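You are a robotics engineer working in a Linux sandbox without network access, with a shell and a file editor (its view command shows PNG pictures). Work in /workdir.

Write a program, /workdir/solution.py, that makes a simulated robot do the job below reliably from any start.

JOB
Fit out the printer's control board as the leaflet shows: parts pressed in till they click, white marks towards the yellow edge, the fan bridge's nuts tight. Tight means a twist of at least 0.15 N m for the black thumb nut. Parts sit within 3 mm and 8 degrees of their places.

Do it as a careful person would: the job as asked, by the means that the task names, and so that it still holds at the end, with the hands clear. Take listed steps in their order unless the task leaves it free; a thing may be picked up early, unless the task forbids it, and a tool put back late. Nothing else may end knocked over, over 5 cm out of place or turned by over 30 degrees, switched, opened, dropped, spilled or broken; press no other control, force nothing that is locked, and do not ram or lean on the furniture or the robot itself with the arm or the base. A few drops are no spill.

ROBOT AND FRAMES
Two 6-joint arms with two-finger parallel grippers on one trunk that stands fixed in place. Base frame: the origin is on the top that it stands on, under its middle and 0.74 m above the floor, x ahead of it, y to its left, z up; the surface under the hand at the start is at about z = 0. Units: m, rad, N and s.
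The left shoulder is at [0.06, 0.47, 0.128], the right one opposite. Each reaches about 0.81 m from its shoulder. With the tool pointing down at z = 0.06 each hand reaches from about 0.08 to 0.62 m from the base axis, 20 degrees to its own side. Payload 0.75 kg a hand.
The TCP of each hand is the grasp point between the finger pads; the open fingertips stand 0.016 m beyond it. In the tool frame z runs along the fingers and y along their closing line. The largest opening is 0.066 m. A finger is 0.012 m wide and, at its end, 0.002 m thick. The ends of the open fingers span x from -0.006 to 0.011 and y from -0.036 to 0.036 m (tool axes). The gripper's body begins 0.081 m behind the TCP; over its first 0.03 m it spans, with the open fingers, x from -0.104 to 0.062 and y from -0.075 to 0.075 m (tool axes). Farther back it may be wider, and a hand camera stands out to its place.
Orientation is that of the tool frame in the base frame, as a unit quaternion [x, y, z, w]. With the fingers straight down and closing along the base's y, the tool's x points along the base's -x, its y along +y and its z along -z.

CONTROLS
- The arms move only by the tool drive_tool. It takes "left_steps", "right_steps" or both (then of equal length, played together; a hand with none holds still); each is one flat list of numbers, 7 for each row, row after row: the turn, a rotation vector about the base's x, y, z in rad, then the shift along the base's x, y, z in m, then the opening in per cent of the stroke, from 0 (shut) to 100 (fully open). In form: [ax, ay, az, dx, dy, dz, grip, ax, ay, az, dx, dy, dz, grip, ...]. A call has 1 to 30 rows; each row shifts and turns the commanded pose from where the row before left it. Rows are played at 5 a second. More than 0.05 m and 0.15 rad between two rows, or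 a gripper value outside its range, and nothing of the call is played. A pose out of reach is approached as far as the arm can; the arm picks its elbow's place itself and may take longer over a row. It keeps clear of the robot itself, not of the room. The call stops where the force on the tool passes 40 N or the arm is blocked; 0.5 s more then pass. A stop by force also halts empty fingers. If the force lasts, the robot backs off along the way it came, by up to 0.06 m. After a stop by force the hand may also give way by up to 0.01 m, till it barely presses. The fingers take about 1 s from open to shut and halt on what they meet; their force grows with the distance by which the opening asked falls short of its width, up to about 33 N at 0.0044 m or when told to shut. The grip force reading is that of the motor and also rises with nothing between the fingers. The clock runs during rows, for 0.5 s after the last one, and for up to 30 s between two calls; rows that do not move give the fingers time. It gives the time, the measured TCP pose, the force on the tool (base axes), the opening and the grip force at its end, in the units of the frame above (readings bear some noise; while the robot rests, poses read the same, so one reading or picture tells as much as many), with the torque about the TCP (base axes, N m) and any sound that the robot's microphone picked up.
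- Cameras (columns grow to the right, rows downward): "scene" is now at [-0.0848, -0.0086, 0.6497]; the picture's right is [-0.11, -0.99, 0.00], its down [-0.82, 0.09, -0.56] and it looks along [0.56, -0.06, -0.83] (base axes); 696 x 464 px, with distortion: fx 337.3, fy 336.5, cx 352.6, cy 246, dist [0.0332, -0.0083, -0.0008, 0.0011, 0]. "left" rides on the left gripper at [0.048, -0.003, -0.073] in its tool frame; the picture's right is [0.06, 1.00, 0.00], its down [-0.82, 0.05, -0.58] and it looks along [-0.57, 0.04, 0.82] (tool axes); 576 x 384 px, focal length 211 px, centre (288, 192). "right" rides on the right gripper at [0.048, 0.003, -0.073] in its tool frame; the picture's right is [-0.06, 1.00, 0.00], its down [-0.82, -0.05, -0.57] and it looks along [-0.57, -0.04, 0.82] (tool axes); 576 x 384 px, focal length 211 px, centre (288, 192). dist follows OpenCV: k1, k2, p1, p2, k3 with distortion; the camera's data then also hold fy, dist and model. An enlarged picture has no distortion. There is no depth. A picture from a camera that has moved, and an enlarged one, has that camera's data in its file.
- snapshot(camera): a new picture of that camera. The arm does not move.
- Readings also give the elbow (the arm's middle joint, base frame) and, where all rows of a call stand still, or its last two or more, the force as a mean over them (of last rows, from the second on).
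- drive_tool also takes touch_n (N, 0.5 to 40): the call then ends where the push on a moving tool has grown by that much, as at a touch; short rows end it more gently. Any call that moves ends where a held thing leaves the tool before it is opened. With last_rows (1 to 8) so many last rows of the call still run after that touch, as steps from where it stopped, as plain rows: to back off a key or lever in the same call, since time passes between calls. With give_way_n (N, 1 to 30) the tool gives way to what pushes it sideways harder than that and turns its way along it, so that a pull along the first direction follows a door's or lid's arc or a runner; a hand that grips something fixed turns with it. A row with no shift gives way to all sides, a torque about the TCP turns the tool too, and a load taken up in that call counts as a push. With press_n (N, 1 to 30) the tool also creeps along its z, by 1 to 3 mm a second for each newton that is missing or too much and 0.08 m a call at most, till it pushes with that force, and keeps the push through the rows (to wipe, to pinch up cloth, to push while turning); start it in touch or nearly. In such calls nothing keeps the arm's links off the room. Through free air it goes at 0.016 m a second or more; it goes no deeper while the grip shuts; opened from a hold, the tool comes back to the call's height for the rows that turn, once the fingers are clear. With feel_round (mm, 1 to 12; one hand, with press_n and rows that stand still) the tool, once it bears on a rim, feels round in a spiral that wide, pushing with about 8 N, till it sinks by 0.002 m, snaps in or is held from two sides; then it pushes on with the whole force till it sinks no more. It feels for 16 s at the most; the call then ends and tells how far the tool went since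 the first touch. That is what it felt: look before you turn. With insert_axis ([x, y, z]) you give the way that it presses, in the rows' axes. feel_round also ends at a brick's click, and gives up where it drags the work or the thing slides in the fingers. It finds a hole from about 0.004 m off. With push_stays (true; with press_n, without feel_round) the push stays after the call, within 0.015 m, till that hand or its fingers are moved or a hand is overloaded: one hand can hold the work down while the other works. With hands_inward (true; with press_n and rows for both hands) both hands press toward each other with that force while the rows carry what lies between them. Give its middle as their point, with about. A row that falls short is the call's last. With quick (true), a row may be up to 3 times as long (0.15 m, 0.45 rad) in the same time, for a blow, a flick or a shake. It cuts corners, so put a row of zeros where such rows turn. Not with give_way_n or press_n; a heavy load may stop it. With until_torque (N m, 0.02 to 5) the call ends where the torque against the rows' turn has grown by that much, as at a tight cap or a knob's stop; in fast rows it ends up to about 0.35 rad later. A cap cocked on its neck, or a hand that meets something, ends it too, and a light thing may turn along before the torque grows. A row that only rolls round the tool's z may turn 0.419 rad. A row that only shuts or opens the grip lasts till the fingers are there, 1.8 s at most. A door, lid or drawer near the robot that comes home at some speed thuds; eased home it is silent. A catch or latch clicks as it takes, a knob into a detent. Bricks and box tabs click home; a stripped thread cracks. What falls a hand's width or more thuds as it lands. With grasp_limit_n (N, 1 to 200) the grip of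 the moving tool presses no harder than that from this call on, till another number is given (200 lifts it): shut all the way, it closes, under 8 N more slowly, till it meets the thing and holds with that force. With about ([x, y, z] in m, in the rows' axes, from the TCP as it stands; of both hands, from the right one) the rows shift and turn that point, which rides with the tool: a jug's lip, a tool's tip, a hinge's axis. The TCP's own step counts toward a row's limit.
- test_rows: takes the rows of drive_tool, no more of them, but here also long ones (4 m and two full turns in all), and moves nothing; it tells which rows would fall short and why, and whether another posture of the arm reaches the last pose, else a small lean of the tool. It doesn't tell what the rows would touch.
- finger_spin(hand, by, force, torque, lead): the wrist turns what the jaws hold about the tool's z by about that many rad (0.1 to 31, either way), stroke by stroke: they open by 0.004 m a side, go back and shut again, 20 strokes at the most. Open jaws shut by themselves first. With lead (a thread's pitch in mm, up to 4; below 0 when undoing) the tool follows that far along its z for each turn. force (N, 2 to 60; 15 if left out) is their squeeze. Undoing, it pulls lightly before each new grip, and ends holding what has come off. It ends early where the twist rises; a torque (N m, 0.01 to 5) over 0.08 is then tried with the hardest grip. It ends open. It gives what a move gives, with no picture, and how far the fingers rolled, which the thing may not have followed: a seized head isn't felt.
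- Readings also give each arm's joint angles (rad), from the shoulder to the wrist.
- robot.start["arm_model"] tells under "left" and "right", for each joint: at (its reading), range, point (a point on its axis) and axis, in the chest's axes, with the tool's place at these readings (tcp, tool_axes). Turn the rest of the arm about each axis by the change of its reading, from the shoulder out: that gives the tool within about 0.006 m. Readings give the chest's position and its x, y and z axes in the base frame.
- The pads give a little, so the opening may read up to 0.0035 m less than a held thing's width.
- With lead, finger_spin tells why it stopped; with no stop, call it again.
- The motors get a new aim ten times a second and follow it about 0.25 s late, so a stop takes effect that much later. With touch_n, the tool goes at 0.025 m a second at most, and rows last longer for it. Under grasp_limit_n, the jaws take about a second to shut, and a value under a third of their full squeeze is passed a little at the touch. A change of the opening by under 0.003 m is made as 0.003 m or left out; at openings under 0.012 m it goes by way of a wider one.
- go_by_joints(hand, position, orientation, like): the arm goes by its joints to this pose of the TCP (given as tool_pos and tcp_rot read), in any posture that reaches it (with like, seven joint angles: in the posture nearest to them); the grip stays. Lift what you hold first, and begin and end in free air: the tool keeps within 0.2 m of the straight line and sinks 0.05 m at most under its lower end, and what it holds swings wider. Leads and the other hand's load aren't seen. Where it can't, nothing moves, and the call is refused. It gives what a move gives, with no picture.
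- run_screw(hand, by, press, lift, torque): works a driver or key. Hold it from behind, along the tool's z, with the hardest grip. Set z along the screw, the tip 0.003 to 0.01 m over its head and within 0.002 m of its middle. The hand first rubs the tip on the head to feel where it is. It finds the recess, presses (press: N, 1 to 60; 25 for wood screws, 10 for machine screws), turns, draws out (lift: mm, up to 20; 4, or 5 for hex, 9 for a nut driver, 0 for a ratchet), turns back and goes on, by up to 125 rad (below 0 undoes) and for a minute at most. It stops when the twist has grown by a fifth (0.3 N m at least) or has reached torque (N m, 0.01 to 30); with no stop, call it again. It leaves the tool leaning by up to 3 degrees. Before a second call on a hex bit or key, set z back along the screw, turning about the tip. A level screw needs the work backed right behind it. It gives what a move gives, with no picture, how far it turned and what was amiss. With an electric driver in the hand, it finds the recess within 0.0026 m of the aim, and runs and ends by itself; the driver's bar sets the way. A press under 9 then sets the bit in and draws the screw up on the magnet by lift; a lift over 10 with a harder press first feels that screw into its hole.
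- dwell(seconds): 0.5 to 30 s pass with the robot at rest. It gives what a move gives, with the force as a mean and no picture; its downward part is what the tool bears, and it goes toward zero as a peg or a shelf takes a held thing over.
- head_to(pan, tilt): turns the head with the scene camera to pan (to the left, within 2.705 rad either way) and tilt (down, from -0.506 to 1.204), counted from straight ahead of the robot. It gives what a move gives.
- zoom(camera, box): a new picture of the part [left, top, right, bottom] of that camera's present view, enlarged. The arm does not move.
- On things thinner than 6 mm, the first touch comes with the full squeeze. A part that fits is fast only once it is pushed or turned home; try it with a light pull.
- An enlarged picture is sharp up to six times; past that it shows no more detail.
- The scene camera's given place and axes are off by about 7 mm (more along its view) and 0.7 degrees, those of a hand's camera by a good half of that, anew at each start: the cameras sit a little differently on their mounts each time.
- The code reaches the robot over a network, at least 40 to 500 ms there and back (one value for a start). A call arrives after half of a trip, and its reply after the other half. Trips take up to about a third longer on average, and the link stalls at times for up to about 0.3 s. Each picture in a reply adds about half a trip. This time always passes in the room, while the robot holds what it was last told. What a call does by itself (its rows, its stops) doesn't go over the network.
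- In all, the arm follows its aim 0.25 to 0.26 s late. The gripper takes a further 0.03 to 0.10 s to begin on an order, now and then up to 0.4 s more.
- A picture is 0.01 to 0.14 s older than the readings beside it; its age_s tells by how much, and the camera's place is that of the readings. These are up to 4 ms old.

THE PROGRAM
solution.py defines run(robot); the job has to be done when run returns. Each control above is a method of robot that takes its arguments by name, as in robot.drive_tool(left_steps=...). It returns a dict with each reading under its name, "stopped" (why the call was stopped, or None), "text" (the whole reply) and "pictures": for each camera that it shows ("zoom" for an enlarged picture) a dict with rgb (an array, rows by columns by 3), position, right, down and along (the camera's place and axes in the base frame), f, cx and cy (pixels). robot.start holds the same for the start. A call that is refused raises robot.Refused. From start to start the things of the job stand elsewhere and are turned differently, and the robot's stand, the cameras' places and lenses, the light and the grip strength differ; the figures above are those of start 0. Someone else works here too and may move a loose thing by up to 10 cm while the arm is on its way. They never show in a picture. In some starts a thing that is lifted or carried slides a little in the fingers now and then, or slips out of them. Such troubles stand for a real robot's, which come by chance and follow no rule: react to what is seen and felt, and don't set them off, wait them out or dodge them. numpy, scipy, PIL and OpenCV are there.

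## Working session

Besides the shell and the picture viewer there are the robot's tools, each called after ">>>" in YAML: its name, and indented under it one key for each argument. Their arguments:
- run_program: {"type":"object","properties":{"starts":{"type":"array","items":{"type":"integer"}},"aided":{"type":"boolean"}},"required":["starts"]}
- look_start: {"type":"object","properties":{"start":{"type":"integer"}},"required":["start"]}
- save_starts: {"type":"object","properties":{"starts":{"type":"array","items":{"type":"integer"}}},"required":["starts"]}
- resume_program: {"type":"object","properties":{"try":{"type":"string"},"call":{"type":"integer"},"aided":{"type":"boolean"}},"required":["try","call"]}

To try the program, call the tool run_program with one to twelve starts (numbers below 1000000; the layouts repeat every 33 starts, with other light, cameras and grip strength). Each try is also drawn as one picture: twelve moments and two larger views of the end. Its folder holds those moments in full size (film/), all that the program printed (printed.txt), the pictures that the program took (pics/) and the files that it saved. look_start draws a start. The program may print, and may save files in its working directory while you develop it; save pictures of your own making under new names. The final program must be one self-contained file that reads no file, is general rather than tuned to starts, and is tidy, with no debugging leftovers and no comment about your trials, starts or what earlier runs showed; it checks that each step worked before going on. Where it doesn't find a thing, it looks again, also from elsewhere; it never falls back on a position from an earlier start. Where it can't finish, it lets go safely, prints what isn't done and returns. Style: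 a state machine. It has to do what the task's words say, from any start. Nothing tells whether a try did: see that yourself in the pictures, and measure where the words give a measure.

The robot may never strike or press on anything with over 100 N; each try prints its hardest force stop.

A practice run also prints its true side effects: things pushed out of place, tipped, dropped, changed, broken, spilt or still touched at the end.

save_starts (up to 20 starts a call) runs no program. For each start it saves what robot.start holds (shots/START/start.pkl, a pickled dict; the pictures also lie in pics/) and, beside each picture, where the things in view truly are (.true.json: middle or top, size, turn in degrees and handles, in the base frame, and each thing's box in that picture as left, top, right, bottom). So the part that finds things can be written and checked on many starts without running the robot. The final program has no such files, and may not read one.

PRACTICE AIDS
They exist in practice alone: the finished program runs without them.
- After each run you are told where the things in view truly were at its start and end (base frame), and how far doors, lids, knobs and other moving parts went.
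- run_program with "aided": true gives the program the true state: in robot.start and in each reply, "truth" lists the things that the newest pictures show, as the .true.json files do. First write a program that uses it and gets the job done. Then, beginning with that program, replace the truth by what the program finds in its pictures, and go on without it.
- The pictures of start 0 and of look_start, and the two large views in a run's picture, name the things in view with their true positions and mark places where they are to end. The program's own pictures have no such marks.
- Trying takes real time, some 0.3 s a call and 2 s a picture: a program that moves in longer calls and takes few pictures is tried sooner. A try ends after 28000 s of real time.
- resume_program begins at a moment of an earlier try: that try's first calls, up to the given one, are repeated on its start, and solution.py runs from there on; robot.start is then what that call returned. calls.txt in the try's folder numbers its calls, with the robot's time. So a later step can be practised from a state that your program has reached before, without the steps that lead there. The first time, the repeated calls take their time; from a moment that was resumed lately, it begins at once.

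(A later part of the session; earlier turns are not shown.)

```bash
cd /workdir; cat src/60_room.py src/65_spots.py src/75_finder.py
```

```text
# ---------------------------------------------------------------------------------------------
# Ways through the room
# ---------------------------------------------------------------------------------------------

# Balls that cover an arm: link, middle, radius.
ARM_BALLS = ([(1, (0, 0, z), 55) for z in (100, 200)] + [(2, (0, 0, z), 52) for z in (0, 70, 140)]
             + [(2, (0, 0, z), 42) for z in (200, 250, 300)]
             + [(6, (0, 0, -150), 45), (6, (3, 0, -2), 24), (6, (2, 0, -40), 38), (6, (52, 0, -80), 22)]
             + [(6, (x, 0, -120), 36) for x in (-45, -82)] + [(6, (0, y, -92), 33) for y in (-52, 0, 52)])
LINKS = slice(0, 9)  # the balls down to the wrist

TABLE = Shape([block(3000, 3000, (-100, 0), "white")], 500)
CLUTTER = Shape([block(3000, 3000, (-100, 32), "white")], 500)
# The bench's walls, and its far corners, where other things are kept.
SURROUNDINGS = Shape([block((740, 900), 1700, (0, 900), "white")]
                     + [solid for side in (-1, 1) for solid in (block(1800, about(side * 900, 100), (0, 900), "white"),
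                                                                block((535, 740), about(side * 740, 230), (0, 170), "white"),
                                                                block((630, 740), about(side * 550, 200), (0, 100), "white"))], 500)
MAST = Shape([column(5, 0, 50, (0, 16), "black"), block((-45, 35), 50, (0, 130), "black"),
              block((-60, 10), 44, (130, 480), "black")], 6)
HEAD = Shape([block((-160, 30), 150, (460, 760), "black"), block((-110, 30), 70, (130, 480), "black")], 50)
BASES = Shape([solid for x, y, _ in SHOULDERS.values() for solid in (
    column(x, y, 106, (0, 22), "black"), column(x, y, 76, (22, 150), "black"), block((-130, 0), about(y, 130), (0, 60), "black"))], 6)
FITTED_BOARD = Shape([block((-70, 72), 220, (-60, 40), "metal"), block((20, 68), 220, (0, 54), "metal")], 50)
LEAFLET = Shape([(np.array([(x, y, z) for x, z in ((0, 0), (170, 300), (340, 0)) for y in (-218, 218)], float), "white", 0.0)], 8)


def arm_balls(arm, postures, opening):
    """Middles and radii of balls that cover an arm and what it holds, for an array of postures."""
    chain = links(arm.name, postures)
    balls = ARM_BALLS + [(6, (3, side * (opening / 2 + 6), z), radius) for side in (-1, 1) for z, radius in ((4, 15), (-42, 32))]
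    if arm.load is not None:
        body, held = arm.load.kind.body, arm.load.place
        size = body.high - body.low
        count = int(size.max() / np.sort(size)[1] + 0.5)
        long = np.eye(3)[size.argmax()] * size.max()
        balls = balls + [(6, carry(held, body.middle + long * ((k + 0.5) / count - 0.5)), norm(size - long * (1 - 1 / count)) / 2)
                         for k in range(count)]
    middles = [chain[link][..., :3, :3] @ np.array(middle, float) + chain[link][..., :3, 3] for link, middle, _ in balls]
    return np.stack(middles, -2), np.array([radius for _, _, radius in balls], float)


class Room:
    """Plans the arms' ways round the board, the leaflet, the camera's mast and each other."""

    def __init__(self, rig):
        self.rig = rig
        self.obstacles = [(shape, np.eye(4)) for shape in (CLUTTER, SURROUNDINGS, MAST, HEAD)]

    def furnish(self, board, leaflet):
        self.obstacles[4:] = [(FITTED_BOARD, board), (LEAFLET, leaflet)]

    def clearance(self, arm, postures, alone=False, balls=slice(None)):
        """Free room round the arm, or round some of its balls, in each of these postures."""
        middles, radii = arm_balls(arm, postures, max(arm.opening, arm.grip))
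        free = np.min([shape.distance(carry(inverse(place), middles)) for shape, place in self.obstacles], 0)
        near_base = np.linalg.norm(middles[..., 8:, :2] - SHOULDERS[arm.name][:2], axis=-1) - 95
        free[..., 8:] = np.minimum(free[..., 8:], np.maximum(near_base, middles[..., 8:, 2] - 330))
        if not alone:
            other = self.rig.other(arm)
            theirs, their_radii = arm_balls(other, other.joints, other.opening)
            free = np.minimum(free, (np.linalg.norm(middles[..., None, :] - theirs, axis=-1) - their_radii).min(-1))
        return (free - radii)[..., balls].min(-1)

    @staticmethod
    def leg(arm, start, end):
        """Postures from one to another, a row apart, slower at both ends."""
        probe = forward(arm.name, np.linspace(start, end, 9))
        steps = np.array([gap(a, b) for a, b in zip(probe, probe[1:])])
        rows = 8 * max(np.linalg.norm(steps[:, :3], axis=1).max() / 0.135, np.linalg.norm(steps[:, 3:], axis=1).max() / 40,
                       np.abs(end - start).max() / 8 / 0.2)
        pace = np.r_[0.5, np.ones(int(rows)), 0.5, 0.2]
        return start + np.outer(np.cumsum(pace) / pace.sum(), end - start)

    def is_free(self, arm, start, end, room):
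        """Whether the way keeps so much room, or at least gains room as it leaves its ends."""
        count = int(np.abs(end - start) @ [14, 14, 10, 6, 6, 4]) + 3
        free = self.clearance(arm, np.linspace(start, end, count))
        gain = room / 8 * np.arange(count) - 2
        return bool((free >= np.minimum(room, np.minimum(free[0] + gain, free[-1] + gain[::-1]))).all())

    def route(self, arm, goal):
        """The postures to pass on the way to a goal, ending with it. Free ways are grown from both ends till they meet."""
        start = arm.joints
        if self.is_free(arm, start, goal, 20):
            return [goal]

        def length(*postures):
            return sum(np.linalg.norm((a - b) * [3, 3, 2.5, 1, 1, 0.7], axis=-1) for a, b in zip(postures, postures[1:]))

        raised = [backward(arm.name, shift(lift * Z - back * T[:3, 2]) @ T) for T in forward(arm.name, [start, goal])
                  for lift, back in ((50, 0), (0, 60), (110, 0), (60, 60), (170, 0))]
        seeds = [a + (b - a) * share for a, b in ((start, goal), (arm.home, goal), (arm.home, start)) for share in (0.3, 0.7)]
        trees = [[start]], [[goal]]
        for room in (20, 20, 18, 16, 14, 12, 10, 8):
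            stops = np.vstack(raised + [arm.home] + [seed + RANDOM.normal(size=(20, 6)) * [0.2, 0.25, 0.3, 0.3, 0.3, 0.3] for seed in seeds])
            stops = stops[(leeway(stops) > 0) & (stops[:, 2] > 0.45) & (self.clearance(arm, stops) > room)]
            for stop in stops[np.argsort(length(start, stops, goal))]:
                links_to = [[tree[0]] + sorted(tree[1:], key=lambda way: length(way[-1], stop))[:2] for tree in trees]
                there, back = (next((way for way in ways if self.is_free(arm, way[-1], stop, room)), None) for ways in links_to)
                if there and back:
                    return self.shortened(arm, there + [stop] + back[::-1], room)
                for tree, way in zip(trees, (there, back)):
                    tree += [way + [stop]] if way else []
            seeds = [tree[k][-1] for tree in trees for k in RANDOM.integers(len(tree), size=6 if len(tree) == min(map(len, trees)) else 2)]
        raise Trouble("there is no free way")

    def shortened(self, arm, way, room):
        """The stops of a way that cannot be left out, after its first."""
        onward = next((k for k in range(len(way) - 1, 1, -1) if self.is_free(arm, way[0], way[k], room)), 1)
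        return [way[onward]] + (self.shortened(arm, way[onward:], room) if onward < len(way) - 1 else [])

    def travel(self, arm, goal):
        """Takes the arm to a posture."""
        for _ in range(2):
            stops = [arm.joints] + self.route(arm, goal)
            self.rig.lead(arm, np.vstack([self.leg(arm, a, b) for a, b in zip(stops, stops[1:])]))
            if norm(gap(arm.tool, forward(arm.name, goal))[3:]) < 25 and np.abs(arm.joints - goal).max() < 0.5:
                return
        raise Trouble("the arm did not get there")

    def approach(self, arm, goal, *offsets):
        """Travels to the first reachable one of some offsets from a tool pose, and goes on straight from there."""
        for offset in offsets:
            stop = backward(arm.name, shift(offset) @ goal)
            if leeway(stop) > 0.03 and stop[2] > 0.42:
                self.travel(arm, stop)
                return self.rig.move(arm, goal)
        self.travel(arm, backward(arm.name, goal))
# ---------------------------------------------------------------------------------------------
# Patches of colour
# ---------------------------------------------------------------------------------------------

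PART_COLOURS = sorted({kind.colour for kind, _ in PLAN})
# Least width, least area and greatest length of a patch, for the colours that the bench itself has.
PATCH_SIZES = {"black": (6, 90, 130), "gold": (3, 25, 65), "orange": (3, 25, 65), "green": (3, 25, 65)}
BENCH_LOW, BENCH_HIGH = np.array([-60.0, -760.0]), np.array([700.0, 760.0])  # where parts are sought


@dataclass(eq=False)
class Spot:
    """A patch of colour that may be a part."""
    colour: str
    at: np.ndarray
    area: float


def over_board(board, point):
    return bool((np.abs(carry(inverse(board), point)[:2]) < (70, 109)).all())


def on_plane(picture, pixel, height):
    """The point at this height that a pixel shows."""
    ray, eye = picture.ray(pixel) @ picture.camera[:3, :3].T, picture.camera[:3, 3]
    return eye + ray * ((height - eye[2]) / np.minimum(ray[..., 2:], -0.05))


def outlines(picture, things):
    """Mask of the pixels that these things, with their poses in the base frame, cover."""
    mask = np.zeros(picture.size[::-1], "u1")
    for shape, place in things:
        for corners, _, _ in shape.solids:
            seen = carry(inverse(picture.camera) @ place, corners)
            ahead, behind = seen[seen[:, 2] > 5], seen[seen[:, 2] <= 5]
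            if len(ahead):
                cuts = [a + (b - a) * (a[2] - 5) / (a[2] - b[2]) for a in ahead for b in behind]
                pixels = np.clip(picture.project(np.vstack([ahead] + cuts)), -30000, 30000)
                cv2.fillConvexPoly(mask, cv2.convexHull(np.round(pixels).astype(np.int32)), 1)
    return mask


def find_spots(picture, known, board):
    """The patches of the parts' colours in a picture, but for the things known to be there."""
    rim = np.array([(u, v) for u in np.linspace(0, 1, 5) for v in np.linspace(0, 1, 5)]) * picture.size
    footprint, eye = on_plane(picture, rim, 10)[:, :2], picture.camera[:3, 3]
    low, high = np.maximum(footprint.min(0), BENCH_LOW), np.minimum(footprint.max(0), BENCH_HIGH)
    if (high - low).min() < 30:
        return []
    grid = np.stack(np.meshgrid(np.arange(low[0], high[0]), np.arange(low[1], high[1]), [10.0]), -1)[:, :, 0]
    seen = carry(inverse(picture.camera), grid)
    pixels = picture.project(seen).astype("f")
    from_above = cv2.remap(cv2.blur(picture.rgb, (2, 2)), pixels, None, cv2.INTER_LINEAR, borderMode=cv2.BORDER_REPLICATE)
    covered = cv2.remap(outlines(picture, known) | (picture.rgb.max(2) == 0), pixels, None, cv2.INTER_NEAREST)
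    usable = picture.shows(seen) & (seen[..., 2] < 2.5 * picture.focal) & (cv2.dilate(covered, np.ones((5, 5))) == 0)
    tone = np.clip(np.sqrt(from_above) * 230, 0, 255).astype("u1")
    stands_out = usable & (cv2.absdiff(tone, cv2.medianBlur(tone, 71)).max(2) > 22)
    likeness, spots = colour_maps(from_above), []
    for colour in PART_COLOURS:
        mask = (stands_out & (likeness[COLOURS.index(colour)] > 0.5)).astype("u1")
        thinnest, smallest, longest = PATCH_SIZES.get(colour, (2, 15, 65))
        mask = cv2.morphologyEx(mask, cv2.MORPH_CLOSE, np.ones((3, 3)))
        mask = cv2.morphologyEx(mask, cv2.MORPH_OPEN, np.ones((thinnest, thinnest)))
        _, _, stats, middles = cv2.connectedComponentsWithStats(mask)
        share = cv2.blur(likeness[COLOURS.index(colour)] * usable, (61, 61))
        for (_, _, width, height, area), middle in zip(stats[1:], middles[1:]):
            sprawling = colour == "gold" and share[int(middle[1]), int(middle[0])] > 0.45
            if area > smallest and max(width, height) < longest and not sprawling:
                at = np.r_[low + middle, 10.0]
                higher = eye + (at - eye) * (eye[2] - BOARD_HEIGHT - 8) / (eye[2] - 10)
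                start, end = carry(inverse(board), [eye, at])
                if over_board(board, higher):
                    spots.append(Spot(colour, higher, float(area)))
                elif SURROUNDINGS.distance(at) > 0 and SUPPLY.cast(start, (end - start)[None])[0][0] > 1:
                    spots.append(Spot(colour, at, float(area)))
    return spots
# ---------------------------------------------------------------------------------------------
# Finding parts
# ---------------------------------------------------------------------------------------------

KINDS = list(dict.fromkeys(kind for kind, _ in PLAN))


def usual_area(kind):
    """About how much of its own colour a part shows."""
    if kind is BRIDGE:
        return 1500.0
    size = kind.body.solids[0][0].max(0) - kind.body.solids[0][0].min(0)
    return max(250.0, 0.6 * float(size @ np.roll(size, 1)))


def sighted(kind, camera, fit):
    """A part that is known from this one fit."""
    seen, covariance, _ = fit.weighed(fit.pose, doubt(0.1, 5) ** 2, kind.shape.middle)
    return Part(kind, camera.pose @ seen, covariance + doubt(0.7 * DEG, 1.3) ** 2)


def agree(a, b):
    """Whether two sightings are of one part, lying the same way."""
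    turns = [S @ F for S in a.kind.symmetry for F in (np.eye(4), a.kind.flip) if F is not None]
    return a.kind is b.kind and norm(a.middle - b.middle) < 5 and min(angle_between(a.pose @ T, b.pose) for T in turns) < 10 * DEG


class Finder:
    """Seeks patches of colour with all cameras, and recognises them from close by."""

    def __init__(self, bench):
        self.bench, self.rig, self.room = bench, bench.rig, bench.room
        self.dismissed = []

    def scan(self, camera, picture):
        """Brings the patches up to date from a picture."""
        bench = self.bench
        known = [(MAST, np.eye(4)), (BASES, np.eye(4)), (LEAFLET, bench.leaflet), (FITTINGS, bench.board)] + bench.mounted()
        known += [(part.kind.body, part.pose) for part in bench.parts if part.holder is not None]
        known += [thing for arm in self.rig.arms for thing in arm.fingers() + [(PALM, arm.tool)] * (arm is not camera)]
        for spot in find_spots(picture, known, bench.board):
            same = [old for old in bench.spots if old.colour == spot.colour and norm(old.at - spot.at) < 22]
            explained = any(part.kind.body.distance(carry(inverse(part.pose), spot.at)) < 12 for part in bench.parts)
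            if not explained and all(old.area < 1.5 * spot.area for old in same):
                bench.spots = [old for old in bench.spots if old not in same] + [spot]

    def survey(self):
        """Looks over the whole bench with the scene camera."""
        for arm in self.rig.arms:
            self.bench.park(arm)
        self.bench.spots = []
        for x, y in itertools.product((170, 450), (-460, -155, 155, 460)):
            self.scan(self.rig.scene, self.rig.scene.close_up(around((x, y, 10), (165, 175, 30))))

    def look_at(self, target, distances, slope=57 * DEG, earlier=()):
        """Brings a hand's camera to look at a point, from another side than earlier cameras. Returns that arm, or None."""
        for arm in sorted(self.rig.arms, key=lambda arm: norm(SHOULDERS[arm.name] - target)):
            if arm.load is not None:
                continue
            self.bench.make_way(arm)
            postures = self.bench.viewpoints(arm, target, distances, 2500)
            if len(postures):
                eyes = (forward(arm.name, postures) @ arm.mount)[:, :3, 3] - target
                cost = 0.5 * np.abs(postures - arm.joints).max(1) + ((np.arcsin(unit(eyes)[:, 2]) - slope) / (12 * DEG)) ** 2
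                cost += (np.linalg.norm(eyes, axis=1) - distances[0]) / 60
                for camera in earlier:
                    cost += 12 * np.maximum(0, unit(eyes) @ unit(camera[:3, 3] - target) - 0.7)
                arm.grip = FULL_OPENING
                self.room.travel(arm, postures[cost.argmin()])
                return arm
        return None

    def look_around(self, target):
        arm = self.look_at(target, (230, 300), 65 * DEG)
        if arm is not None:
            self.scan(arm, arm.snapshot())

    def examine(self, spot):
        """Looks closely at a patch, from several sides, and notes the part that it is, if any."""
        bench = self.bench
        bench.spots.remove(spot)
        wanted = [kind for kind in KINDS if kind.colour == spot.colour and kind is not BRIDGE
                  and sum(kind is k for k, _ in PLAN) > sum(kind is k for k, _ in bench.fitted)]
        at, cameras, guesses = spot.at, [], []
        for attempt in range(5):
            arm = self.look_at(at, (125, 220), earlier=cameras)
            if arm is None:
                break
            cameras.append(arm.pose)
            part, fit = self.identify(arm, wanted, at, guesses[-2:])
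            if part is not None:
                if any(agree(part, guess) for guess in guesses) or fit.edges > 0.7 and fit.colour > 0.6:
                    return self.note(part)
                guesses, at = guesses + [part], np.r_[part.middle[:2], at[2]]
            elif attempt >= 2 * len(guesses) + (spot.area > 100 or spot.colour not in PATCH_SIZES):
                break
        self.dismissed.append(spot)

    def identify(self, arm, kinds, at, guesses):
        """The part of one of these kinds that the hand's camera shows near a point, if any, and its fit."""
        bench, size = self.bench, max(kind.shape.radius for kind in kinds)
        picture = arm.close_up(around(at, size + 18))
        near, area = patch_near(picture, kinds[0].colour, carry(inverse(arm.pose), at), size + 18)
        if area < 10:
            return None, None
        near = self.on_bench(picture, near, at[2])
        picture = arm.close_up(around(carry(arm.pose, near), size + 2))
        hidden = bench.covers(arm, kinds)
        fits = [(kind, locate(picture, kind, near, hidden)) for kind in kinds]
        fits += [(guess.kind, Matcher(picture, guess.kind.shape, near, hidden).track(inverse(arm.pose) @ guess.pose, doubt(0.08, 3)))
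                 for guess in guesses]
        for kind, fit in sorted(fits, key=lambda pair: -pair[1].score):
            middle = carry(arm.pose @ fit.pose, kind.shape.middle)
            if (fit.good and fit.score > 60 and fit.seen > 2.5 * kind.shape.radius and -12 < bench.afloat(kind, arm.pose @ fit.pose) < 8
                    and all(shape.distance(carry(inverse(place), middle)) > 1 for shape, place in bench.mounted())):
                return sighted(kind, arm, fit), fit
        return None, None

    def on_bench(self, picture, near, height):
        """Moves a point along its line of sight to the height at which a part's middle would be there."""
        at = on_plane(picture, picture.project(near), height)
        if height < 30:
            on_mat = MAT.distance(carry(inverse(self.bench.mat), (*at[:2], 4))) < 0
            at = on_plane(picture, picture.project(near), 18 if on_mat else 10)
        return carry(inverse(picture.camera), at)

    def note(self, part):
        bench, to_part = self.bench, inverse(part.pose)
        bench.parts = [old for old in bench.parts if norm(old.middle - part.middle) > 15] + [part]
        bench.spots = [spot for spot in bench.spots if part.kind.body.distance(carry(to_part, spot.at)) > 10]

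    def examine_bridge(self, spot):
        """Fits the bridge, in any direction, to a patch that may be one of its fans or both."""
        bench = self.bench
        bench.spots.remove(spot)
        self.dismissed.append(spot)
        arm = self.look_at(spot.at, (220, 280), 68 * DEG)
        if arm is None:
            return
        picture = arm.close_up(around(spot.at, (150, 150, 20)))
        matcher, fits = Matcher(picture, BRIDGE.shape, None, bench.covers(arm, spot)), []
        heights = [spot.at[2]] + [BOARD_HEIGHT + 30, BOARD_HEIGHT + 48] * over_board(bench.board, spot.at)
        for height, angle, fan in itertools.product(heights, np.arange(0, np.pi, 12 * DEG), (-30, 0, 30)):
            middle = self.on_bench(picture, carry(inverse(arm.pose), spot.at), height)
            T = pose(arm.pose[:3, :3].T @ spin(2, angle), middle) @ shift((0, fan, -10))
            fits.append((matcher.cues.scorer(T, matcher.sight(T, 150, 200))(np.zeros((1, 6)), middle, 2.0)[0], T))
        fits = [matcher.track(T, doubt(0.07, 5)) for _, T in sorted(fits, key=lambda pair: -pair[0])[:4]]
        fit = max(fits, key=lambda fit: fit.score)
        if fit.good and fit.seen > 300:
            self.dismissed.remove(spot)
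            self.note(sighted(BRIDGE, arm, fit))

    def looks(self, near):
        """Ever wider searches for patches."""
        if near is not None:
            yield self.look_around(near)
        yield None
        for _ in range(2):
            yield self.survey()
            board = self.bench.board
            places = [carry(board, (x, y, 10 - BOARD_HEIGHT)) for x, y in ((125, 90), (125, -90), (0, 170), (0, -170))]
            places += [carry(board, 10 * Z)] + [np.array([x, side * y, 10.0]) for side in (-1, 1)
                                                for x, y in ((130, 120), (170, 330), (400, 330), (560, 330), (400, 570), (170, 620))]
            for place in places if near is None else sorted(places, key=lambda place: norm(place - near)):
                yield self.look_around(place)
            self.dismissed = []

    def find(self, kind, near=None):
        """A loose part of this kind, or None; `near` is where one was last seen."""
        bench = self.bench

        def known():
            return [part for part in bench.parts if part.kind is kind]

        def odds(spot):
            away = norm(spot.at - (bench.board[:3, 3] if near is None else near))
            clutter = over_board(bench.board, spot.at) and (near is None or kind.colour in ("green", "black"))
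            return abs(np.log(spot.area / usual_area(kind))) + max(0.0, away - 450 * (near is None)) / 200 + 1.5 * clutter

        if known():
            return known()[0]
        for count, _ in enumerate(self.looks(near)):
            for _ in range(4):
                spots = [spot for spot in bench.spots if spot.colour == kind.colour and odds(spot) < 1.5 + 0.5 * count
                         and not any(old.colour == spot.colour and norm(old.at - spot.at) < 15 for old in self.dismissed)]
                if not spots:
                    break
                (self.examine_bridge if kind is BRIDGE else self.examine)(min(spots, key=odds))
                if known():
                    return known()[0]
        return None
```

```bash
cd /workdir; cat src/70_survey.py src/35_things.py
```

```text
# ---------------------------------------------------------------------------------------------
# Looking at the bench
# ---------------------------------------------------------------------------------------------

MAT_COLOUR = np.array([0.64, 0.71, 0.77])


def in_view(camera, things):
    """Shapes with poses in the base frame, as poses in a camera's frame."""
    return [(shape, inverse(camera.pose) @ place) for shape, place in things]


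def around(point, reach):
    """Corners of a flat box about a point."""
    return point + reach * np.array(list(itertools.product((-1, 1), (-1, 1), (-0.6, 0.6))))


@dataclass(eq=False)
class Part:
    kind: Kind
    place: np.ndarray       # its pose in the base frame or, while it is held, in the tool's
    covariance: np.ndarray  # of that pose, in its own axes about its middle
    holder: Arm = None
    sure: float = 0.0       # evidence that it is this way round, and not flipped

    @property
    def pose(self):
        return self.place if self.holder is None else self.holder.tool @ self.place

    @pose.setter
    def pose(self, value):
        self.place = value if self.holder is None else inverse(self.holder.tool) @ value

    @property
    def middle(self):
        return carry(self.pose, self.kind.shape.middle)

    @property
    def swing(self):
        """Its move, in its own axes, when it swings by one rad between the fingers that hold it."""
        tool = inverse(self.place)
        move = np.r_[tool[:3, 1], np.cross(tool[:3, 1], self.kind.shape.middle - carry(tool, TIP - 3 * Z))]
        return move * (self.holder is not None)

    def loosen(self, angle, distance):
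        """Allows for its having moved by so much."""
        self.covariance = self.covariance + doubt(angle, distance) ** 2

    def flip(self):
        axes = twice(self.kind.flip)
        self.place, self.covariance, self.sure = self.place @ self.kind.flip, axes.T @ self.covariance @ axes, -self.sure

    def pinch(self, arm, place):
        """An arm has taken it; the fingers have centred it and turned it into their line."""
        kept = twice(place).T @ np.diag([0, 1, 0, 1, 0, 1]) @ twice(place)
        self.place, self.covariance, self.holder, arm.load = place, kept @ self.covariance @ kept.T, arm, self
        self.loosen(2 * DEG, 0.5)


class Bench:
    """What is known of the board and of the parts about it."""

    def __init__(self, robot):
        self.rig = Rig(robot)
        self.room = Room(self.rig)
        self.calibration = None
        self.mat = self.leaflet = None  # their poses; the mat's frame is the board's where that first stood
        self.parts = []     # loose and held parts that have been recognised
        self.fitted = []    # kinds, with their poses in the board's frame
        self.spots = []     # patches that have not been looked at closely

    @property
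    def board(self):
        return self.calibration.board

    @property
    def looks(self):
        """The board's model; the bridge counts as a part of it once it is fitted."""
        return BRIDGED_BOARD if any(kind is BRIDGE for kind, _ in self.fitted) else BOARD

    def mounted(self):
        """The fitted parts, as shapes with poses."""
        return [(kind.body, self.board @ seat) for kind, seat in self.fitted]

    def covers(self, camera, subject=None, astray=np.eye(4)):
        """What may hide a part from a camera or, with no part given, the board. The other hand may be `astray`."""
        things = [(shape, place if arm is camera else astray @ place) for arm in self.rig.arms for shape, place in arm.fingers()]
        things += [(shape, place) for shape, place in self.mounted() if subject is not None or shape is not BRIDGE.body]
        things += [(PALM, arm.tool) for arm in self.rig.arms if arm is not camera]
        things += [(part.kind.body, part.pose) for part in self.parts if part is not subject and part.holder is not None]
        if subject is not None and self.calibration is not None:
            things += [(BOARD_BODY, self.board @ shift(-1.5 * Z)), (HOLDERS, self.mat)]
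        return in_view(camera, things)

    def floors(self):
        return [(TABLE, self.mat @ shift(-BOARD_HEIGHT * Z)), (MAT, self.mat)]

    def afloat(self, kind, place, floors=None):
        """How far a part at this pose would be from what it could rest on; below zero it would sink in."""
        corners = carry(place, kind.shape.hull)
        floors = floors or self.floors() + [(BOARD_BODY, self.board)] + self.mounted()
        return float(min(shape.distance(carry(inverse(T), corners)).min() for shape, T in floors))

    def park(self, arm):
        if np.abs(arm.joints - arm.home).max() > 0.1:
            self.room.travel(arm, arm.home)

    def make_way(self, arm):
        """Takes the other arm out of this one's way."""
        self.park(self.rig.other(arm))

    def balance(self, camera, picture):
        """Sets a camera's white from the mat beside the board."""
        spots = np.array([(x, side * y, 8 - BOARD_HEIGHT) for x in range(-130, 131, 20) for y in range(150, 351, 20) for side in (-1, 1)])
        spots = carry(inverse(picture.camera) @ self.board, spots)
        u, v = picture.project(spots[picture.shows(spots)]).astype(int).T
        colours = cv2.blur(picture.rgb, (3, 3))[v, u]
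        colours = colours[colours.sum(1) >= np.percentile(colours.sum(1), 50)] if len(colours) > 30 else []
        if len(colours):
            camera.white = camera.white * np.median(colours, 0) / MAT_COLOUR

    def spot_board(self):
        """Finds the board with the scene camera, among the green patches in view."""
        scene = self.rig.scene
        overview = scene.snapshot()
        green = (colour_maps(overview.rgb)[COLOURS.index("board")] > 0.5).astype("u1")
        _, _, stats, middles = cv2.connectedComponentsWithStats(cv2.morphologyEx(green, cv2.MORPH_CLOSE, np.ones((5, 5))))
        yellow = cv2.dilate(colour_maps(overview.rgb)[COLOURS.index("gold")], np.ones((5, 5)))
        patches = [(np.sum(yellow[top:top + height + 5, left:left + width] > 0.5) / area, middle)
                   for (left, top, width, height, area), middle in zip(stats[1:], middles[1:]) if area > 800]
        for (_, middle), angle in itertools.product(sorted(patches, key=lambda patch: -patch[0])[:4], (0, -8 * DEG, 8 * DEG)):
            guess = pose(spin(2, angle), on_plane(overview, middle, BOARD_HEIGHT))
            picture = scene.close_up(carry(guess, BOARD.hull * 1.25))
            fit = Matcher(picture, BOARD, None).track(inverse(scene.pose) @ guess, doubt(0.04, 10), tries=5, enough=0.5)
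            if fit.edges > 0.4:
                seen = scene.pose @ fit.pose
                return overview, fit, pose(spin(2, np.arctan2(seen[1, 0], seen[0, 0])), (*seen[:2, 3], BOARD_HEIGHT))
        raise Trouble("the board is not in view")

    def find_board(self):
        overview, fit, self.mat = self.spot_board()
        self.calibration = Calibration(self.rig, self.mat)
        self.calibration.see_board(self.rig.scene, fit, BOARD.middle)
        self.balance(self.rig.scene, overview)
        self.find_leaflet()

    def follow_board(self):
        """Looks whether the board has been shifted, and where to."""
        for arm in self.rig.arms:
            self.park(arm)
        scene = self.rig.scene
        picture, expected = scene.close_up(carry(self.board, BOARD.hull * 1.5)), inverse(scene.pose) @ self.board

        def fit_near(T, reach):
            hidden = [(kind.body, T @ seat) for kind, seat in self.fitted if kind is not BRIDGE]
            return Matcher(picture, self.looks, None, hidden).track(T, np.diag([0.004, 0.004, reach / 150, reach, reach, 2]), tries=4, enough=0.5)

        fit = max((fit_near(fit_near(expected, reach).pose, 1.5) for reach in (3, 8, 14, 20)), key=lambda fit: fit.score)
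        if fit.edges < 0.35:
            raise Trouble("the board is not in view")
        step = gap(self.board, scene.pose @ fit.pose) * (0, 0, 1, 1, 1, 0)
        if norm(step[3:]) > 2 or abs(step[2]) > 2 * DEG:
            self.calibration.board = nudge(step, self.board[:3, 3]) @ self.board
            self.calibration.allow_board_shift(20)
            self.calibration.see_board(scene, fit, BOARD.middle)
            self.room.furnish(self.board, self.leaflet)

    def note_board(self, seen, pivot):
        """Follows the board where the work on it has shifted it a little."""
        step = gap(self.board, seen, pivot) * (0, 0, 0.4, 0.7, 0.7, 0)
        if norm(step[3:]) > 1.2 or abs(step[2]) > 0.25 * DEG:
            self.calibration.board = nudge(step, carry(self.board, pivot)) @ self.board
            self.room.furnish(self.board, self.leaflet)

    def find_leaflet(self):
        """Finds the foot of the leaflet, which stands behind the board."""
        picture = self.rig.scene.snapshot()
        grid = np.stack(np.meshgrid(np.arange(150.0, 330, 2), np.arange(-500.0, 500, 2), [-BOARD_HEIGHT]), -1)[:, :, 0]
        pixels = picture.project(carry(inverse(picture.camera) @ self.board, grid)).astype("f")
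        _, saturation, value = cv2.split(cv2.cvtColor(cv2.remap(picture.rgb, pixels, None, cv2.INTER_LINEAR), cv2.COLOR_RGB2HSV))
        white = cv2.morphologyEx(((saturation < 0.14) & (value > 0.6)).astype("u1"), cv2.MORPH_OPEN, np.ones((3, 3)))
        count, labels, stats, _ = cv2.connectedComponentsWithStats(white)
        if count < 2 or stats[1:, 4].max() < 2000:
            raise Trouble("the leaflet is not in view")
        sheet = grid[labels == 1 + stats[1:, 4].argmax()]
        foot = np.percentile(sheet[:, 0], 1)
        across = sheet[sheet[:, 0] < foot + 25, 1]
        self.leaflet = self.board @ shift((foot - 2, (across.min() + across.max()) / 2, -BOARD_HEIGHT))
        self.room.furnish(self.board, self.leaflet)

    def see_board(self, camera, picture, pivot=BOARD.middle):
        """Fits the board to a picture and learns from it. Returns the fit, or None."""
        fit = Matcher(picture, BOARD, None, self.covers(camera)).track(
            inverse(camera.pose) @ self.board, 1.5 * self.calibration.spread(camera, pivot), pivot, tries=4, enough=0.5)
        if fit.edges < 0.4 or fit.seen < 150:
            return None
        self.calibration.see_board(camera, fit, pivot)
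        self.room.furnish(self.board, self.leaflet)
        return fit

    def see_fingers(self, arm):
        """Learns from the fingertips where the hand's camera sits."""
        tips, expected = finger_ends(arm.opening), inverse(arm.mount)
        picture = arm.close_up(carry(arm.tool, [(x, y * (arm.opening / 2 + 18), z) for x, z in ((16, 20), (-10, -5)) for y in (-1, 1)]))
        fit = Matcher(picture, tips, carry(expected, TIP)).track(expected, doubt(0.008, 2.5), TIP, tries=4, enough=0.4)
        if fit.edges > 0.25:
            self.calibration.see_fingers(arm, fit)

    def viewpoints(self, arm, target, distances, count=600):
        """Random postures in which the hand's camera sees a point just above its fingers."""
        up, bearing = np.arcsin(RANDOM.uniform(np.sin(38 * DEG), 1, count)), RANDOM.uniform(-np.pi, np.pi, count)
        eyes = shift(target) @ np.tile(np.eye(4), (count, 1, 1))
        eyes[:, :3, :3] = spin(2, bearing) @ spin(1, np.pi / 2 + up) @ spin(2, RANDOM.uniform(-np.pi, np.pi, count))
        eyes[:, :3, 3] -= eyes[:, :3, 2] * RANDOM.uniform(*distances, (count, 1))
        tools = eyes @ pose(spin(0, -24 * DEG)) @ inverse(arm.mount)
        postures = backward(arm.name, tools)
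        postures = postures[(leeway(postures) > 0.1) & (postures[:, 2] > 0.5) & (postures[:, 4] > 0.65)]
        postures = postures[self.room.clearance(arm, postures) > 25]
        eyes, blocked = (forward(arm.name, postures) @ arm.mount)[:, :3, 3], np.zeros(len(postures))
        for shape, place in ((BOARD_BODY, self.board), (LEAFLET, self.leaflet), (BASES, np.eye(4))):
            for start in carry(inverse(place), around(target, np.array([10, 10, 0]))[::2]):
                if shape.distance(start) > 0:
                    blocked += shape.cast(start, carry(inverse(place), eyes) - start)[0] < 1
        return postures[blocked <= blocked.min(initial=np.inf)]

    def calibrate(self, arm):
        """Looks at the board from several postures, to learn how the arm truly stands."""
        arm.grip, seen = FULL_OPENING, 0
        for attempt in range(12):
            postures = self.viewpoints(arm, carry(self.board, 10 * Z), (170, 420))
            postures = postures[np.argsort(np.abs(postures - arm.joints).max(1))[:60]]
            merit = [self.calibration.gain(arm, joints) - 0.5 * np.abs(joints - arm.joints).max() for joints in postures]
            self.room.travel(arm, postures[np.argmax(merit)])
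            if attempt == 0:
                self.balance(arm, arm.snapshot())
            seen += self.see_board(arm, arm.close_up(carry(self.board, BOARD.hull * 1.15))) is not None
            if seen == 6:
                self.park(arm)
                for opening in (60, 22):
                    self.rig.set_grip(arm, opening)
                    self.see_fingers(arm)
                self.mat = self.board
                return
        raise Trouble(f"the {arm.name} camera does not find the board")

    def watch(self, camera, part, angle, distance, picture=None, astray=np.eye(4)):
        """Looks at a part that may have moved by so much, and brings its pose up to date. Says whether it was seen."""
        shape = part.kind.shape
        if picture is None:
            picture = camera.close_up(around(part.middle, shape.radius + 2 * distance))
        expected = inverse(camera.pose) @ part.pose
        matcher = Matcher(picture, shape, carry(expected, shape.middle), self.covers(camera, part, astray), 8 + 2 * distance)
        swing = part.swing * min(0.15, 4 / shape.radius)
        fit = matcher.track(expected, doubt(angle, distance))
        spread = np.linalg.cholesky(doubt(angle, distance) ** 2 + np.outer(swing, swing) / 2)
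        for share, enough in ((1, 0.7), (2.2, 0.58)):
            if part.holder is not None and fit.edges < enough:
                swung = max((matcher.track(expected @ nudge(side * share * swing, shape.middle), spread, tries=1) for side in (-1, 1)),
                            key=lambda other: other.score)
                fit = swung if swung.score > fit.score + 15 * share else fit
        if part.kind.flip is not None and part.sure < 150 and fit.fair:
            flipped = matcher.track(fit.pose @ part.kind.flip, doubt(0.03, 0.7), tries=1)
            part.sure += fit.score - flipped.score
            if part.sure < 0:
                part.flip()
                fit, expected = flipped, expected @ part.kind.flip
        if not fit.fair:
            return False
        still = fit.weighed(expected, part.covariance + doubt(0.2 * angle, 0.2 * distance) ** 2, shape.middle)
        moved = max((fit.weighed(expected, part.covariance + doubt(share * angle, share * distance) ** 2 + np.outer(swing, swing), shape.middle)
                     for share in (0.3, 2.0)), key=lambda outcome: outcome[2])
        if moved[2] > still[2] + 2:
            seen, part.covariance, _ = moved
        elif camera is part.holder:  # a look from the same side tells nothing new of the distance
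            seen, part.covariance, _ = fit.weighed(expected, part.covariance + doubt(0.2 * angle, 0.2 * distance) ** 2, shape.middle, 0.04)
        else:
            seen, part.covariance, _ = still
        part.pose = camera.pose @ seen
        return True

    def ground(self, part):
        """Draws a loose part's pose towards what it rests on."""
        height, up = self.afloat(part.kind, part.pose, self.floors()), np.r_[0, 0, 0, part.pose[2, :3]]
        variance = up @ part.covariance @ up + 1.0
        if height ** 2 < 9 * variance:
            gain = part.covariance @ up / variance
            part.place = part.place @ nudge(-gain * height, part.kind.shape.middle)
            part.covariance = part.covariance - np.outer(gain, gain) * variance

    def compare_hands(self, part, taker):
        """Sees the other hand's fingers beside a held part, and gives the part the pose that it has for that hand.

        Returns that correction."""
        giver, tips, spread = part.holder, finger_ends(taker.opening), doubt(0.012, 2.0)
        picture = giver.close_up(np.vstack([carry(taker.tool, (tips.hull + tips.hull.clip((-2, -99, 16), (8, 99, 16))) / 2),
                                            around(part.middle, part.kind.shape.radius)]))
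        self.watch(giver, part, 0.05, 1.0, picture)
        seen, covariance = inverse(giver.pose) @ taker.tool, spread ** 2
        hidden = in_view(giver, giver.fingers() + [(part.kind.body, part.pose)])
        fit = Matcher(picture, tips, carry(seen, TIP), hidden).track(seen, spread, TIP, enough=0.45)
        if fit.edges > 0.33:
            seen, covariance, _ = fit.weighed(seen, covariance, TIP, 0.02)
        held = inverse(giver.pose @ seen) @ part.pose
        carried = twice(held).T @ lever(carry(held, part.kind.shape.middle) - TIP)
        part.pose, part.covariance = taker.tool @ held, part.covariance + carried @ covariance @ carried.T
        part.loosen(0.5 * DEG, 0.3)
        return taker.tool @ inverse(giver.pose @ seen)
# ---------------------------------------------------------------------------------------------
# The things of the job, as the leaflet shows them
# ---------------------------------------------------------------------------------------------
# The board's frame has its origin in the middle of its top, x away from the yellow edge and y to the left.
# A part's frame is parallel to that when the part is fitted, with its origin on the socket's mouth.

HALF_TURN = pose(turn(np.pi * Z))


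@dataclass
class Grip:
    """Two parallel faces to pinch: the closing axis, and the box between them."""
    axis: int
    low: tuple
    high: tuple
    cost: float = 0.0


@dataclass(eq=False)
class Kind:
    name: str
    colour: str
    shape: Shape        # how it looks
    body: Shape         # the room that it takes
    grips: list
    symmetry: list
    top: tuple = None   # where a fingertip presses it home
    flip: np.ndarray = None  # a turn after which it looks nearly, but not quite, the same

    @property
    def stem(self):
        """How far it reaches into its socket."""
        return -self.shape.low[2]

    @property
    def makeshifts(self):
        """A pinch from end to end, to fetch out a part that cannot be taken by its sides."""
        low, high = self.grips[0].low, self.grips[0].high
        return [Grip(2, (*low[:2], -self.stem), (*high[:2], self.top[2]), 2.0)] if self.top else []


def header(axis, count, apart):
    """Two rows of pins along the x or y axis, each in a black strip."""
    def oriented(along, across, z, colour):
        return block(*((along, across) if axis == 0 else (across, along)), z, colour)

    solids = []
    for row in (-apart / 2, apart / 2):
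        solids.append(oriented(2.54 * count - 0.05, about(row, 2.4), (0, 2.4), "black"))
        solids += [oriented(about(2.54 * (k - (count - 1) / 2), 0.64), about(row, 0.64), (-6.05, 0), "gold")
                   for k in range(count)]
    return solids


def driver(colour):
    card, sink = block(21.45, 15.45, (2.4, 4.1), colour, 0.3), (-4.15, 9.75)
    looks = [card, block(sink, 12.9, (4.1, 6.5), colour), block((-10, -6.6), 8.8, (4.1, 5.25), "white")]
    looks += [block(sink, about(3.567 * (k - 1.5), 2.2), (6.5, 16.9), colour) for k in range(4)]
    body = [block(21.45, 15.45, (0, 4.1), colour), block(sink, 12.9, (4.1, 16.9), colour),
            block(18.5, 13.4, (-6.05, 0), colour)]
    grips = [Grip(1, (-4.15, -6.45, 7), (9.75, 6.45, 16.9)), Grip(0, (-4.15, -6.45, 7), (9.75, 6.45, 16.9), 0.3),
             Grip(0, (-10.7, -7.7, 0.5), (10.7, 7.7, 4.1), 0.2), Grip(1, (-10.7, -7.7, 0.5), (10.7, 7.7, 4.1), 0.2)]
    return Kind(f"{colour} driver", colour, Shape(looks + header(0, 8, 12.7), 0.8), Shape(body, 2), grips,
                [np.eye(4)], (1, 0, 16.9), HALF_TURN)


def module(name, colour, length, pins, fittings):
    looks = [block(20.6, length, (2.4, 4), colour, 0.3), block((-7.2, -3.8), 16, (4, 5.5), "white")]
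    body = [block(20.6, length, (0, 4), colour), block(12, 11, (4, 7), colour),
            block(15.9, 2.54 * pins - 1.9, (-6.05, 0), colour)]
    box = (-10.3, -length / 2, 0.5), (10.3, length / 2, 4)
    return Kind(name, colour, Shape(looks + fittings + header(1, pins, 15.24), 0.8), Shape(body, 2),
                [Grip(0, *box, 0.2), Grip(1, *box)], [np.eye(4)], (0, 0, 7), HALF_TURN)


def relay():
    case = block(16, 22, (0, 24), "black", 0.9)
    blades = [block(7, about(y, 1), (-8.3, 0), "gold") for y in (-6.1, 6.1)]
    label, box = block(8, 14, (23.9, 24.1), "metal"), ((-8, -11, 0), (8, 11, 24))
    return Kind("relay", "black", Shape([case, label] + blades, 0.8), Shape([case, block(7, 13.2, (-8.3, 0), "gold")], 2),
                [Grip(0, *box), Grip(1, *box)], [np.eye(4), HALF_TURN], (0, 0, 24))


def fuse(name, colour):
    looks = [block(18.9, 4.6, (0, 11.05), colour, 0.5), block(19.4, 5.3, (11.05, 12.55), colour, 0.4)]
    looks += [block(about(x, 5.2), 0.7, (-6.65, 0), "metal") for x in (-4.7, 4.7)]
    body = [block(19, 5, (0, 12.55), colour), block(14.6, 0.7, (-6.65, 0), colour)]
    box = (-9.5, -2.5, 0), (9.5, 2.5, 12.55)
    return Kind(f"{name} fuse", colour, Shape(looks, 0.8), Shape(body, 2), [Grip(0, *box), Grip(1, *box)],
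                [np.eye(4), HALF_TURN], (0, 0, 12.55))


def terminal_block(colour, ways):
    width = 7.6 * ways - 0.2
    body = [block(12.8, width, (0, 14.9), colour, 0.6), block(6.9, width - 4, (-8, 0), colour, 0.5)]
    looks = [block((-6.3, -2.7), width - 2.6, (14.9, 15.9), "white")]
    for y in 7.6 * (np.arange(ways) - (ways - 1) / 2):
        looks += [column(2, y, 2.3, (14.8, 15.1), "metal", 10), block((-6.6, -6), about(y, 4.2), (3, 7.4), "black")]
    box = (-6.4, -width / 2, 0), (6.4, width / 2, 14.9)
    return Kind(f"{colour} terminal block", colour, Shape(body + looks, 0.8), Shape(body, 2),
                [Grip(0, *box), Grip(1, *box)], [np.eye(4)], (0, 0, 14.9), HALF_TURN)


def stick():
    solids = [block(17, 7.6, (0, 31.5), "teal", 1.6), block(8.4, 2.5, (-6.5, 0), "metal", 0.5)]
    box = (-8.5, -3.8, 1), (8.5, 3.8, 30.5)
    return Kind("stick", "teal", Shape(solids, 0.8), Shape(solids, 2), [Grip(0, *box), Grip(1, *box)],
                [np.eye(4), HALF_TURN], (0, 0, 31.5))


def bridge():
    solids = [block(46, 216, (0, 4), "white")] + [block(40, about(y, 40), (4, 14), "black", 0.3) for y in (-30, 30)]
    marks = [column(0, y, 8, (14, 14.1), "white") for y in (-30, 30)] + [column(0, y, 3.3, (4, 4.1), "metal") for y in (-95, 95)]
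    grips = [Grip(0, (-20, low, 4), (20, low + 14, 14)) for low in (-24, 10)]
    return Kind("fan bridge", "black", Shape(solids + marks, 1.5), Shape(solids, 4), grips, [np.eye(4), HALF_TURN])


def thumb_nut():
    section = [(x, y, z) for y in (-2.3, 2.3) for z, reach in ((2.4, 11.8), (12.6, 11.8), (14, 10.2)) for x in (-reach, reach)]
    ribs = [(np.array(section) @ turn(k * np.pi / 5 * Z).T, "black", 0.0) for k in range(5)]
    core, body = ((np.vstack([column(0, 0, 7.2, (0,), "", 20)[0], column(0, 0, radius, (foot, 14), "", 20)[0]]), "black", 0.0)
                  for radius, foot in ((10.5, 1.7), (11.9, 2.4)))
    rings = [column(0, 0, 6, (13, 14.05), "gold", 20), column(0, 0, 3.9, (-0.1, 14.1), "black", 10)]
    return Kind("thumb nut", "black", Shape(ribs + [core] + rings, 1.0), Shape([body], 3),
                [Grip(1, (-4, -11.9, 2.4), (4, 11.9, 12.6)), Grip(2, (-7, -7, 0), (7, 7, 14), 0.3)],
                [pose(turn(k * np.pi / 5 * Z)) for k in range(10)], flip=pose(turn(np.pi * X), 15 * Z))


DRIVERS = {colour: driver(colour) for colour in ("blue", "gold", "red")}
PROCESSOR = module("processor", "blue", 43.6, 16, [block(11.8, 10.8, (4, 7.05), "black"),
                                                   block(8.4, (14.5, 21.3), (4, 7.05), "metal", 0.3),
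                                                   block(8.6, about(-14, 3.5), (4, 6.1), "metal", 0.5)])
WIRELESS = module("wireless module", "purple", 25.8, 9, [block(12, 11, (4, 7), "metal", 0.3)])
STICK, RELAY, BRIDGE, NUT = stick(), relay(), bridge(), thumb_nut()
FUSES = [fuse("red", "red"), fuse("blue", "blue"), fuse("yellow", "gold")]
GREEN_BLOCK, ORANGE_BLOCK = terminal_block("green", 2), terminal_block("orange", 3)

BOARD_HEIGHT = 63.0
STUD = 12.0     # length of the threaded studs on the posts
STUD_END = 8.0  # and what stands out of the bridge
POSTS = [np.array([44.0, y, 33.0]) for y in (95, -95)]


def board_shapes():
    """The board as it looks, the room that it takes on its power supply, and the fittings on it."""
    def socket(x, y, depth, width, height, colour):
        return block(about(x, depth), about(y, width), (0, height), colour)

    sockets = [socket(44, 32 * k + row, 22.24, 4.85, 8.34, colour) for row in (-6.35, 6.35)
               for k, colour in zip(range(2, -3, -1), ("blue", "blue", "gold", "gold", "red"))]
    sockets += [socket(row, y, 4.75, length, 7.91, "black") for row in (-7.6, 7.6) for y, length in ((48, 42.35), (-3, 24.58))]
    sockets += [socket(0, y, 18, 24, 9.67, "white") for y in (-44, -81)] + [socket(0, 92, 12.43, 6.7, 8.64, "metal")]
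    sockets += [socket(-44, y, 20.82, 7.51, 8.59, "black") for y in (90, 68, 46)]
    sockets += [socket(-44, y, 11.48, width, 9.13, "black") for y, width in ((16, 15.74), (-13, 15.74), (-47, 23.34), (-84, 23.34))]
    posts = [solid for x, y, top in POSTS for solid in (column(x, y, 6, (0, top), "metal", 6),
                                                        column(x, y, 2.96, (top, top + STUD), "metal", 16))]
    plate = [block((-61.1, 69.7), 211.8, (-2.5, 0), "board"), block((-61.1, 71.5), 217.6, (-5, -2.49), "black"),
             block((-68.4, -61.1), 217.6, (-9.7, 0), "gold")]
    supply = block((-68.4, 71.5), 217.6, (-BOARD_HEIGHT, 0), "metal")
    return Shape(plate + sockets + posts, 2), Shape([supply] + sockets + posts, 3), Shape(plate[2:] + sockets + posts, 20)


BOARD, BOARD_BODY, FITTINGS = board_shapes()
BRIDGE_SEAT = np.array([44.0, 0.0, 33.0])
BRIDGED_BOARD = Shape(BOARD.solids + [(corners + BRIDGE_SEAT, *rest) for corners, *rest in BRIDGE.shape.solids[:-2]], 2)
SUPPLY = Shape([block((-61, 65), 207, (-BOARD_HEIGHT, -5), "metal")], 50)
MAT = Shape([block((-143, 141), 732, (-BOARD_HEIGHT, 8 - BOARD_HEIGHT), "white")], 3)
HOLDERS = Shape([block(about(-91.8, 25.5), about(y, 12.3), (-55, -49), "white") for y in (-156, -196, -236)]
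                + [block(about(-31.5, 18.4), about(y, width), (-55, -47.3), "white")
                   for y, width in ((-156, 22.5), (-211, 22.5), (-266, 30.4), (-321, 30.4))]
                + [block(about(-90, 19.6), about(-301, 13.7), (-55, -48.5), "white")], 3)

# What goes where, in the leaflet's order.
PLAN = ([(DRIVERS[colour], (44, y, 8.34)) for colour, y in zip(("blue", "blue", "gold", "gold", "red"), range(64, -65, -32))]
        + [(PROCESSOR, (0, 48, 7.91)), (WIRELESS, (0, -3, 7.91))]
        + [(STICK, (0, 92, 8.64)), (RELAY, (0, -44, 9.67)), (RELAY, (0, -81, 9.67))]
        + [(kind, (-44, y, 8.59)) for kind, y in zip(FUSES, (90, 68, 46))]
        + [(kind, (-44, y, 9.13)) for kind, y in ((GREEN_BLOCK, 16), (GREEN_BLOCK, -13), (ORANGE_BLOCK, -47), (ORANGE_BLOCK, -84))]
        + [(BRIDGE, BRIDGE_SEAT)] + [(NUT, post + 4 * Z) for post in POSTS])


# ---------------------------------------------------------------------------------------------
# The gripper
# ---------------------------------------------------------------------------------------------

TIP = np.array([3.2, 0.0, 16.0])  # middle of the fingertips, in the tool's frame
FULL_OPENING = 66.0


def finger(side):
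    """One finger of the shut gripper, as two solids between sections (z, x from, x to, y from, y to)."""
    tip, waist = (16, -1.8, 8.2, 0, 1.6), (-24, -16.2, 16.7, 4.05, 18.8)
    rear = [waist, (-45, -24, 29, 6, 28), (-54, -27, 31, 7, 28), (-63, -24, 26, 7.9, 28)]
    return [(np.array([[x, side * y, z] for z, *span in sections for x in span[:2] for y in span[2:]], float), "black", 0.0)
            for sections in ([tip, waist], rear)]


FINGERS = {side: Shape(finger(side), 2) for side in (-1, 1)}
PALM = Shape([block((-22, 24), 150, (-111, -80), "black"), block((-22, 24), 122, (-80, -63), "black"),
              block((22, 70), 22, (-94, -68), "black"), block((-112, -22), 50, (-150, -92), "black"),
              block((-30, 26), 72, (-200, -111), "black")], 8)


def finger_ends(opening):
    """The wedges in which both fingers end, as one shape."""
    return Shape([(finger(side)[0][0] + side * opening / 2 * Y, "black", 0.0) for side in (-1, 1)], 0.7)


def finger_places(opening):
    """Both fingers with their poses in the tool's frame."""
    return [(shape, shift(side * opening / 2 * Y)) for side, shape in FINGERS.items()]
```

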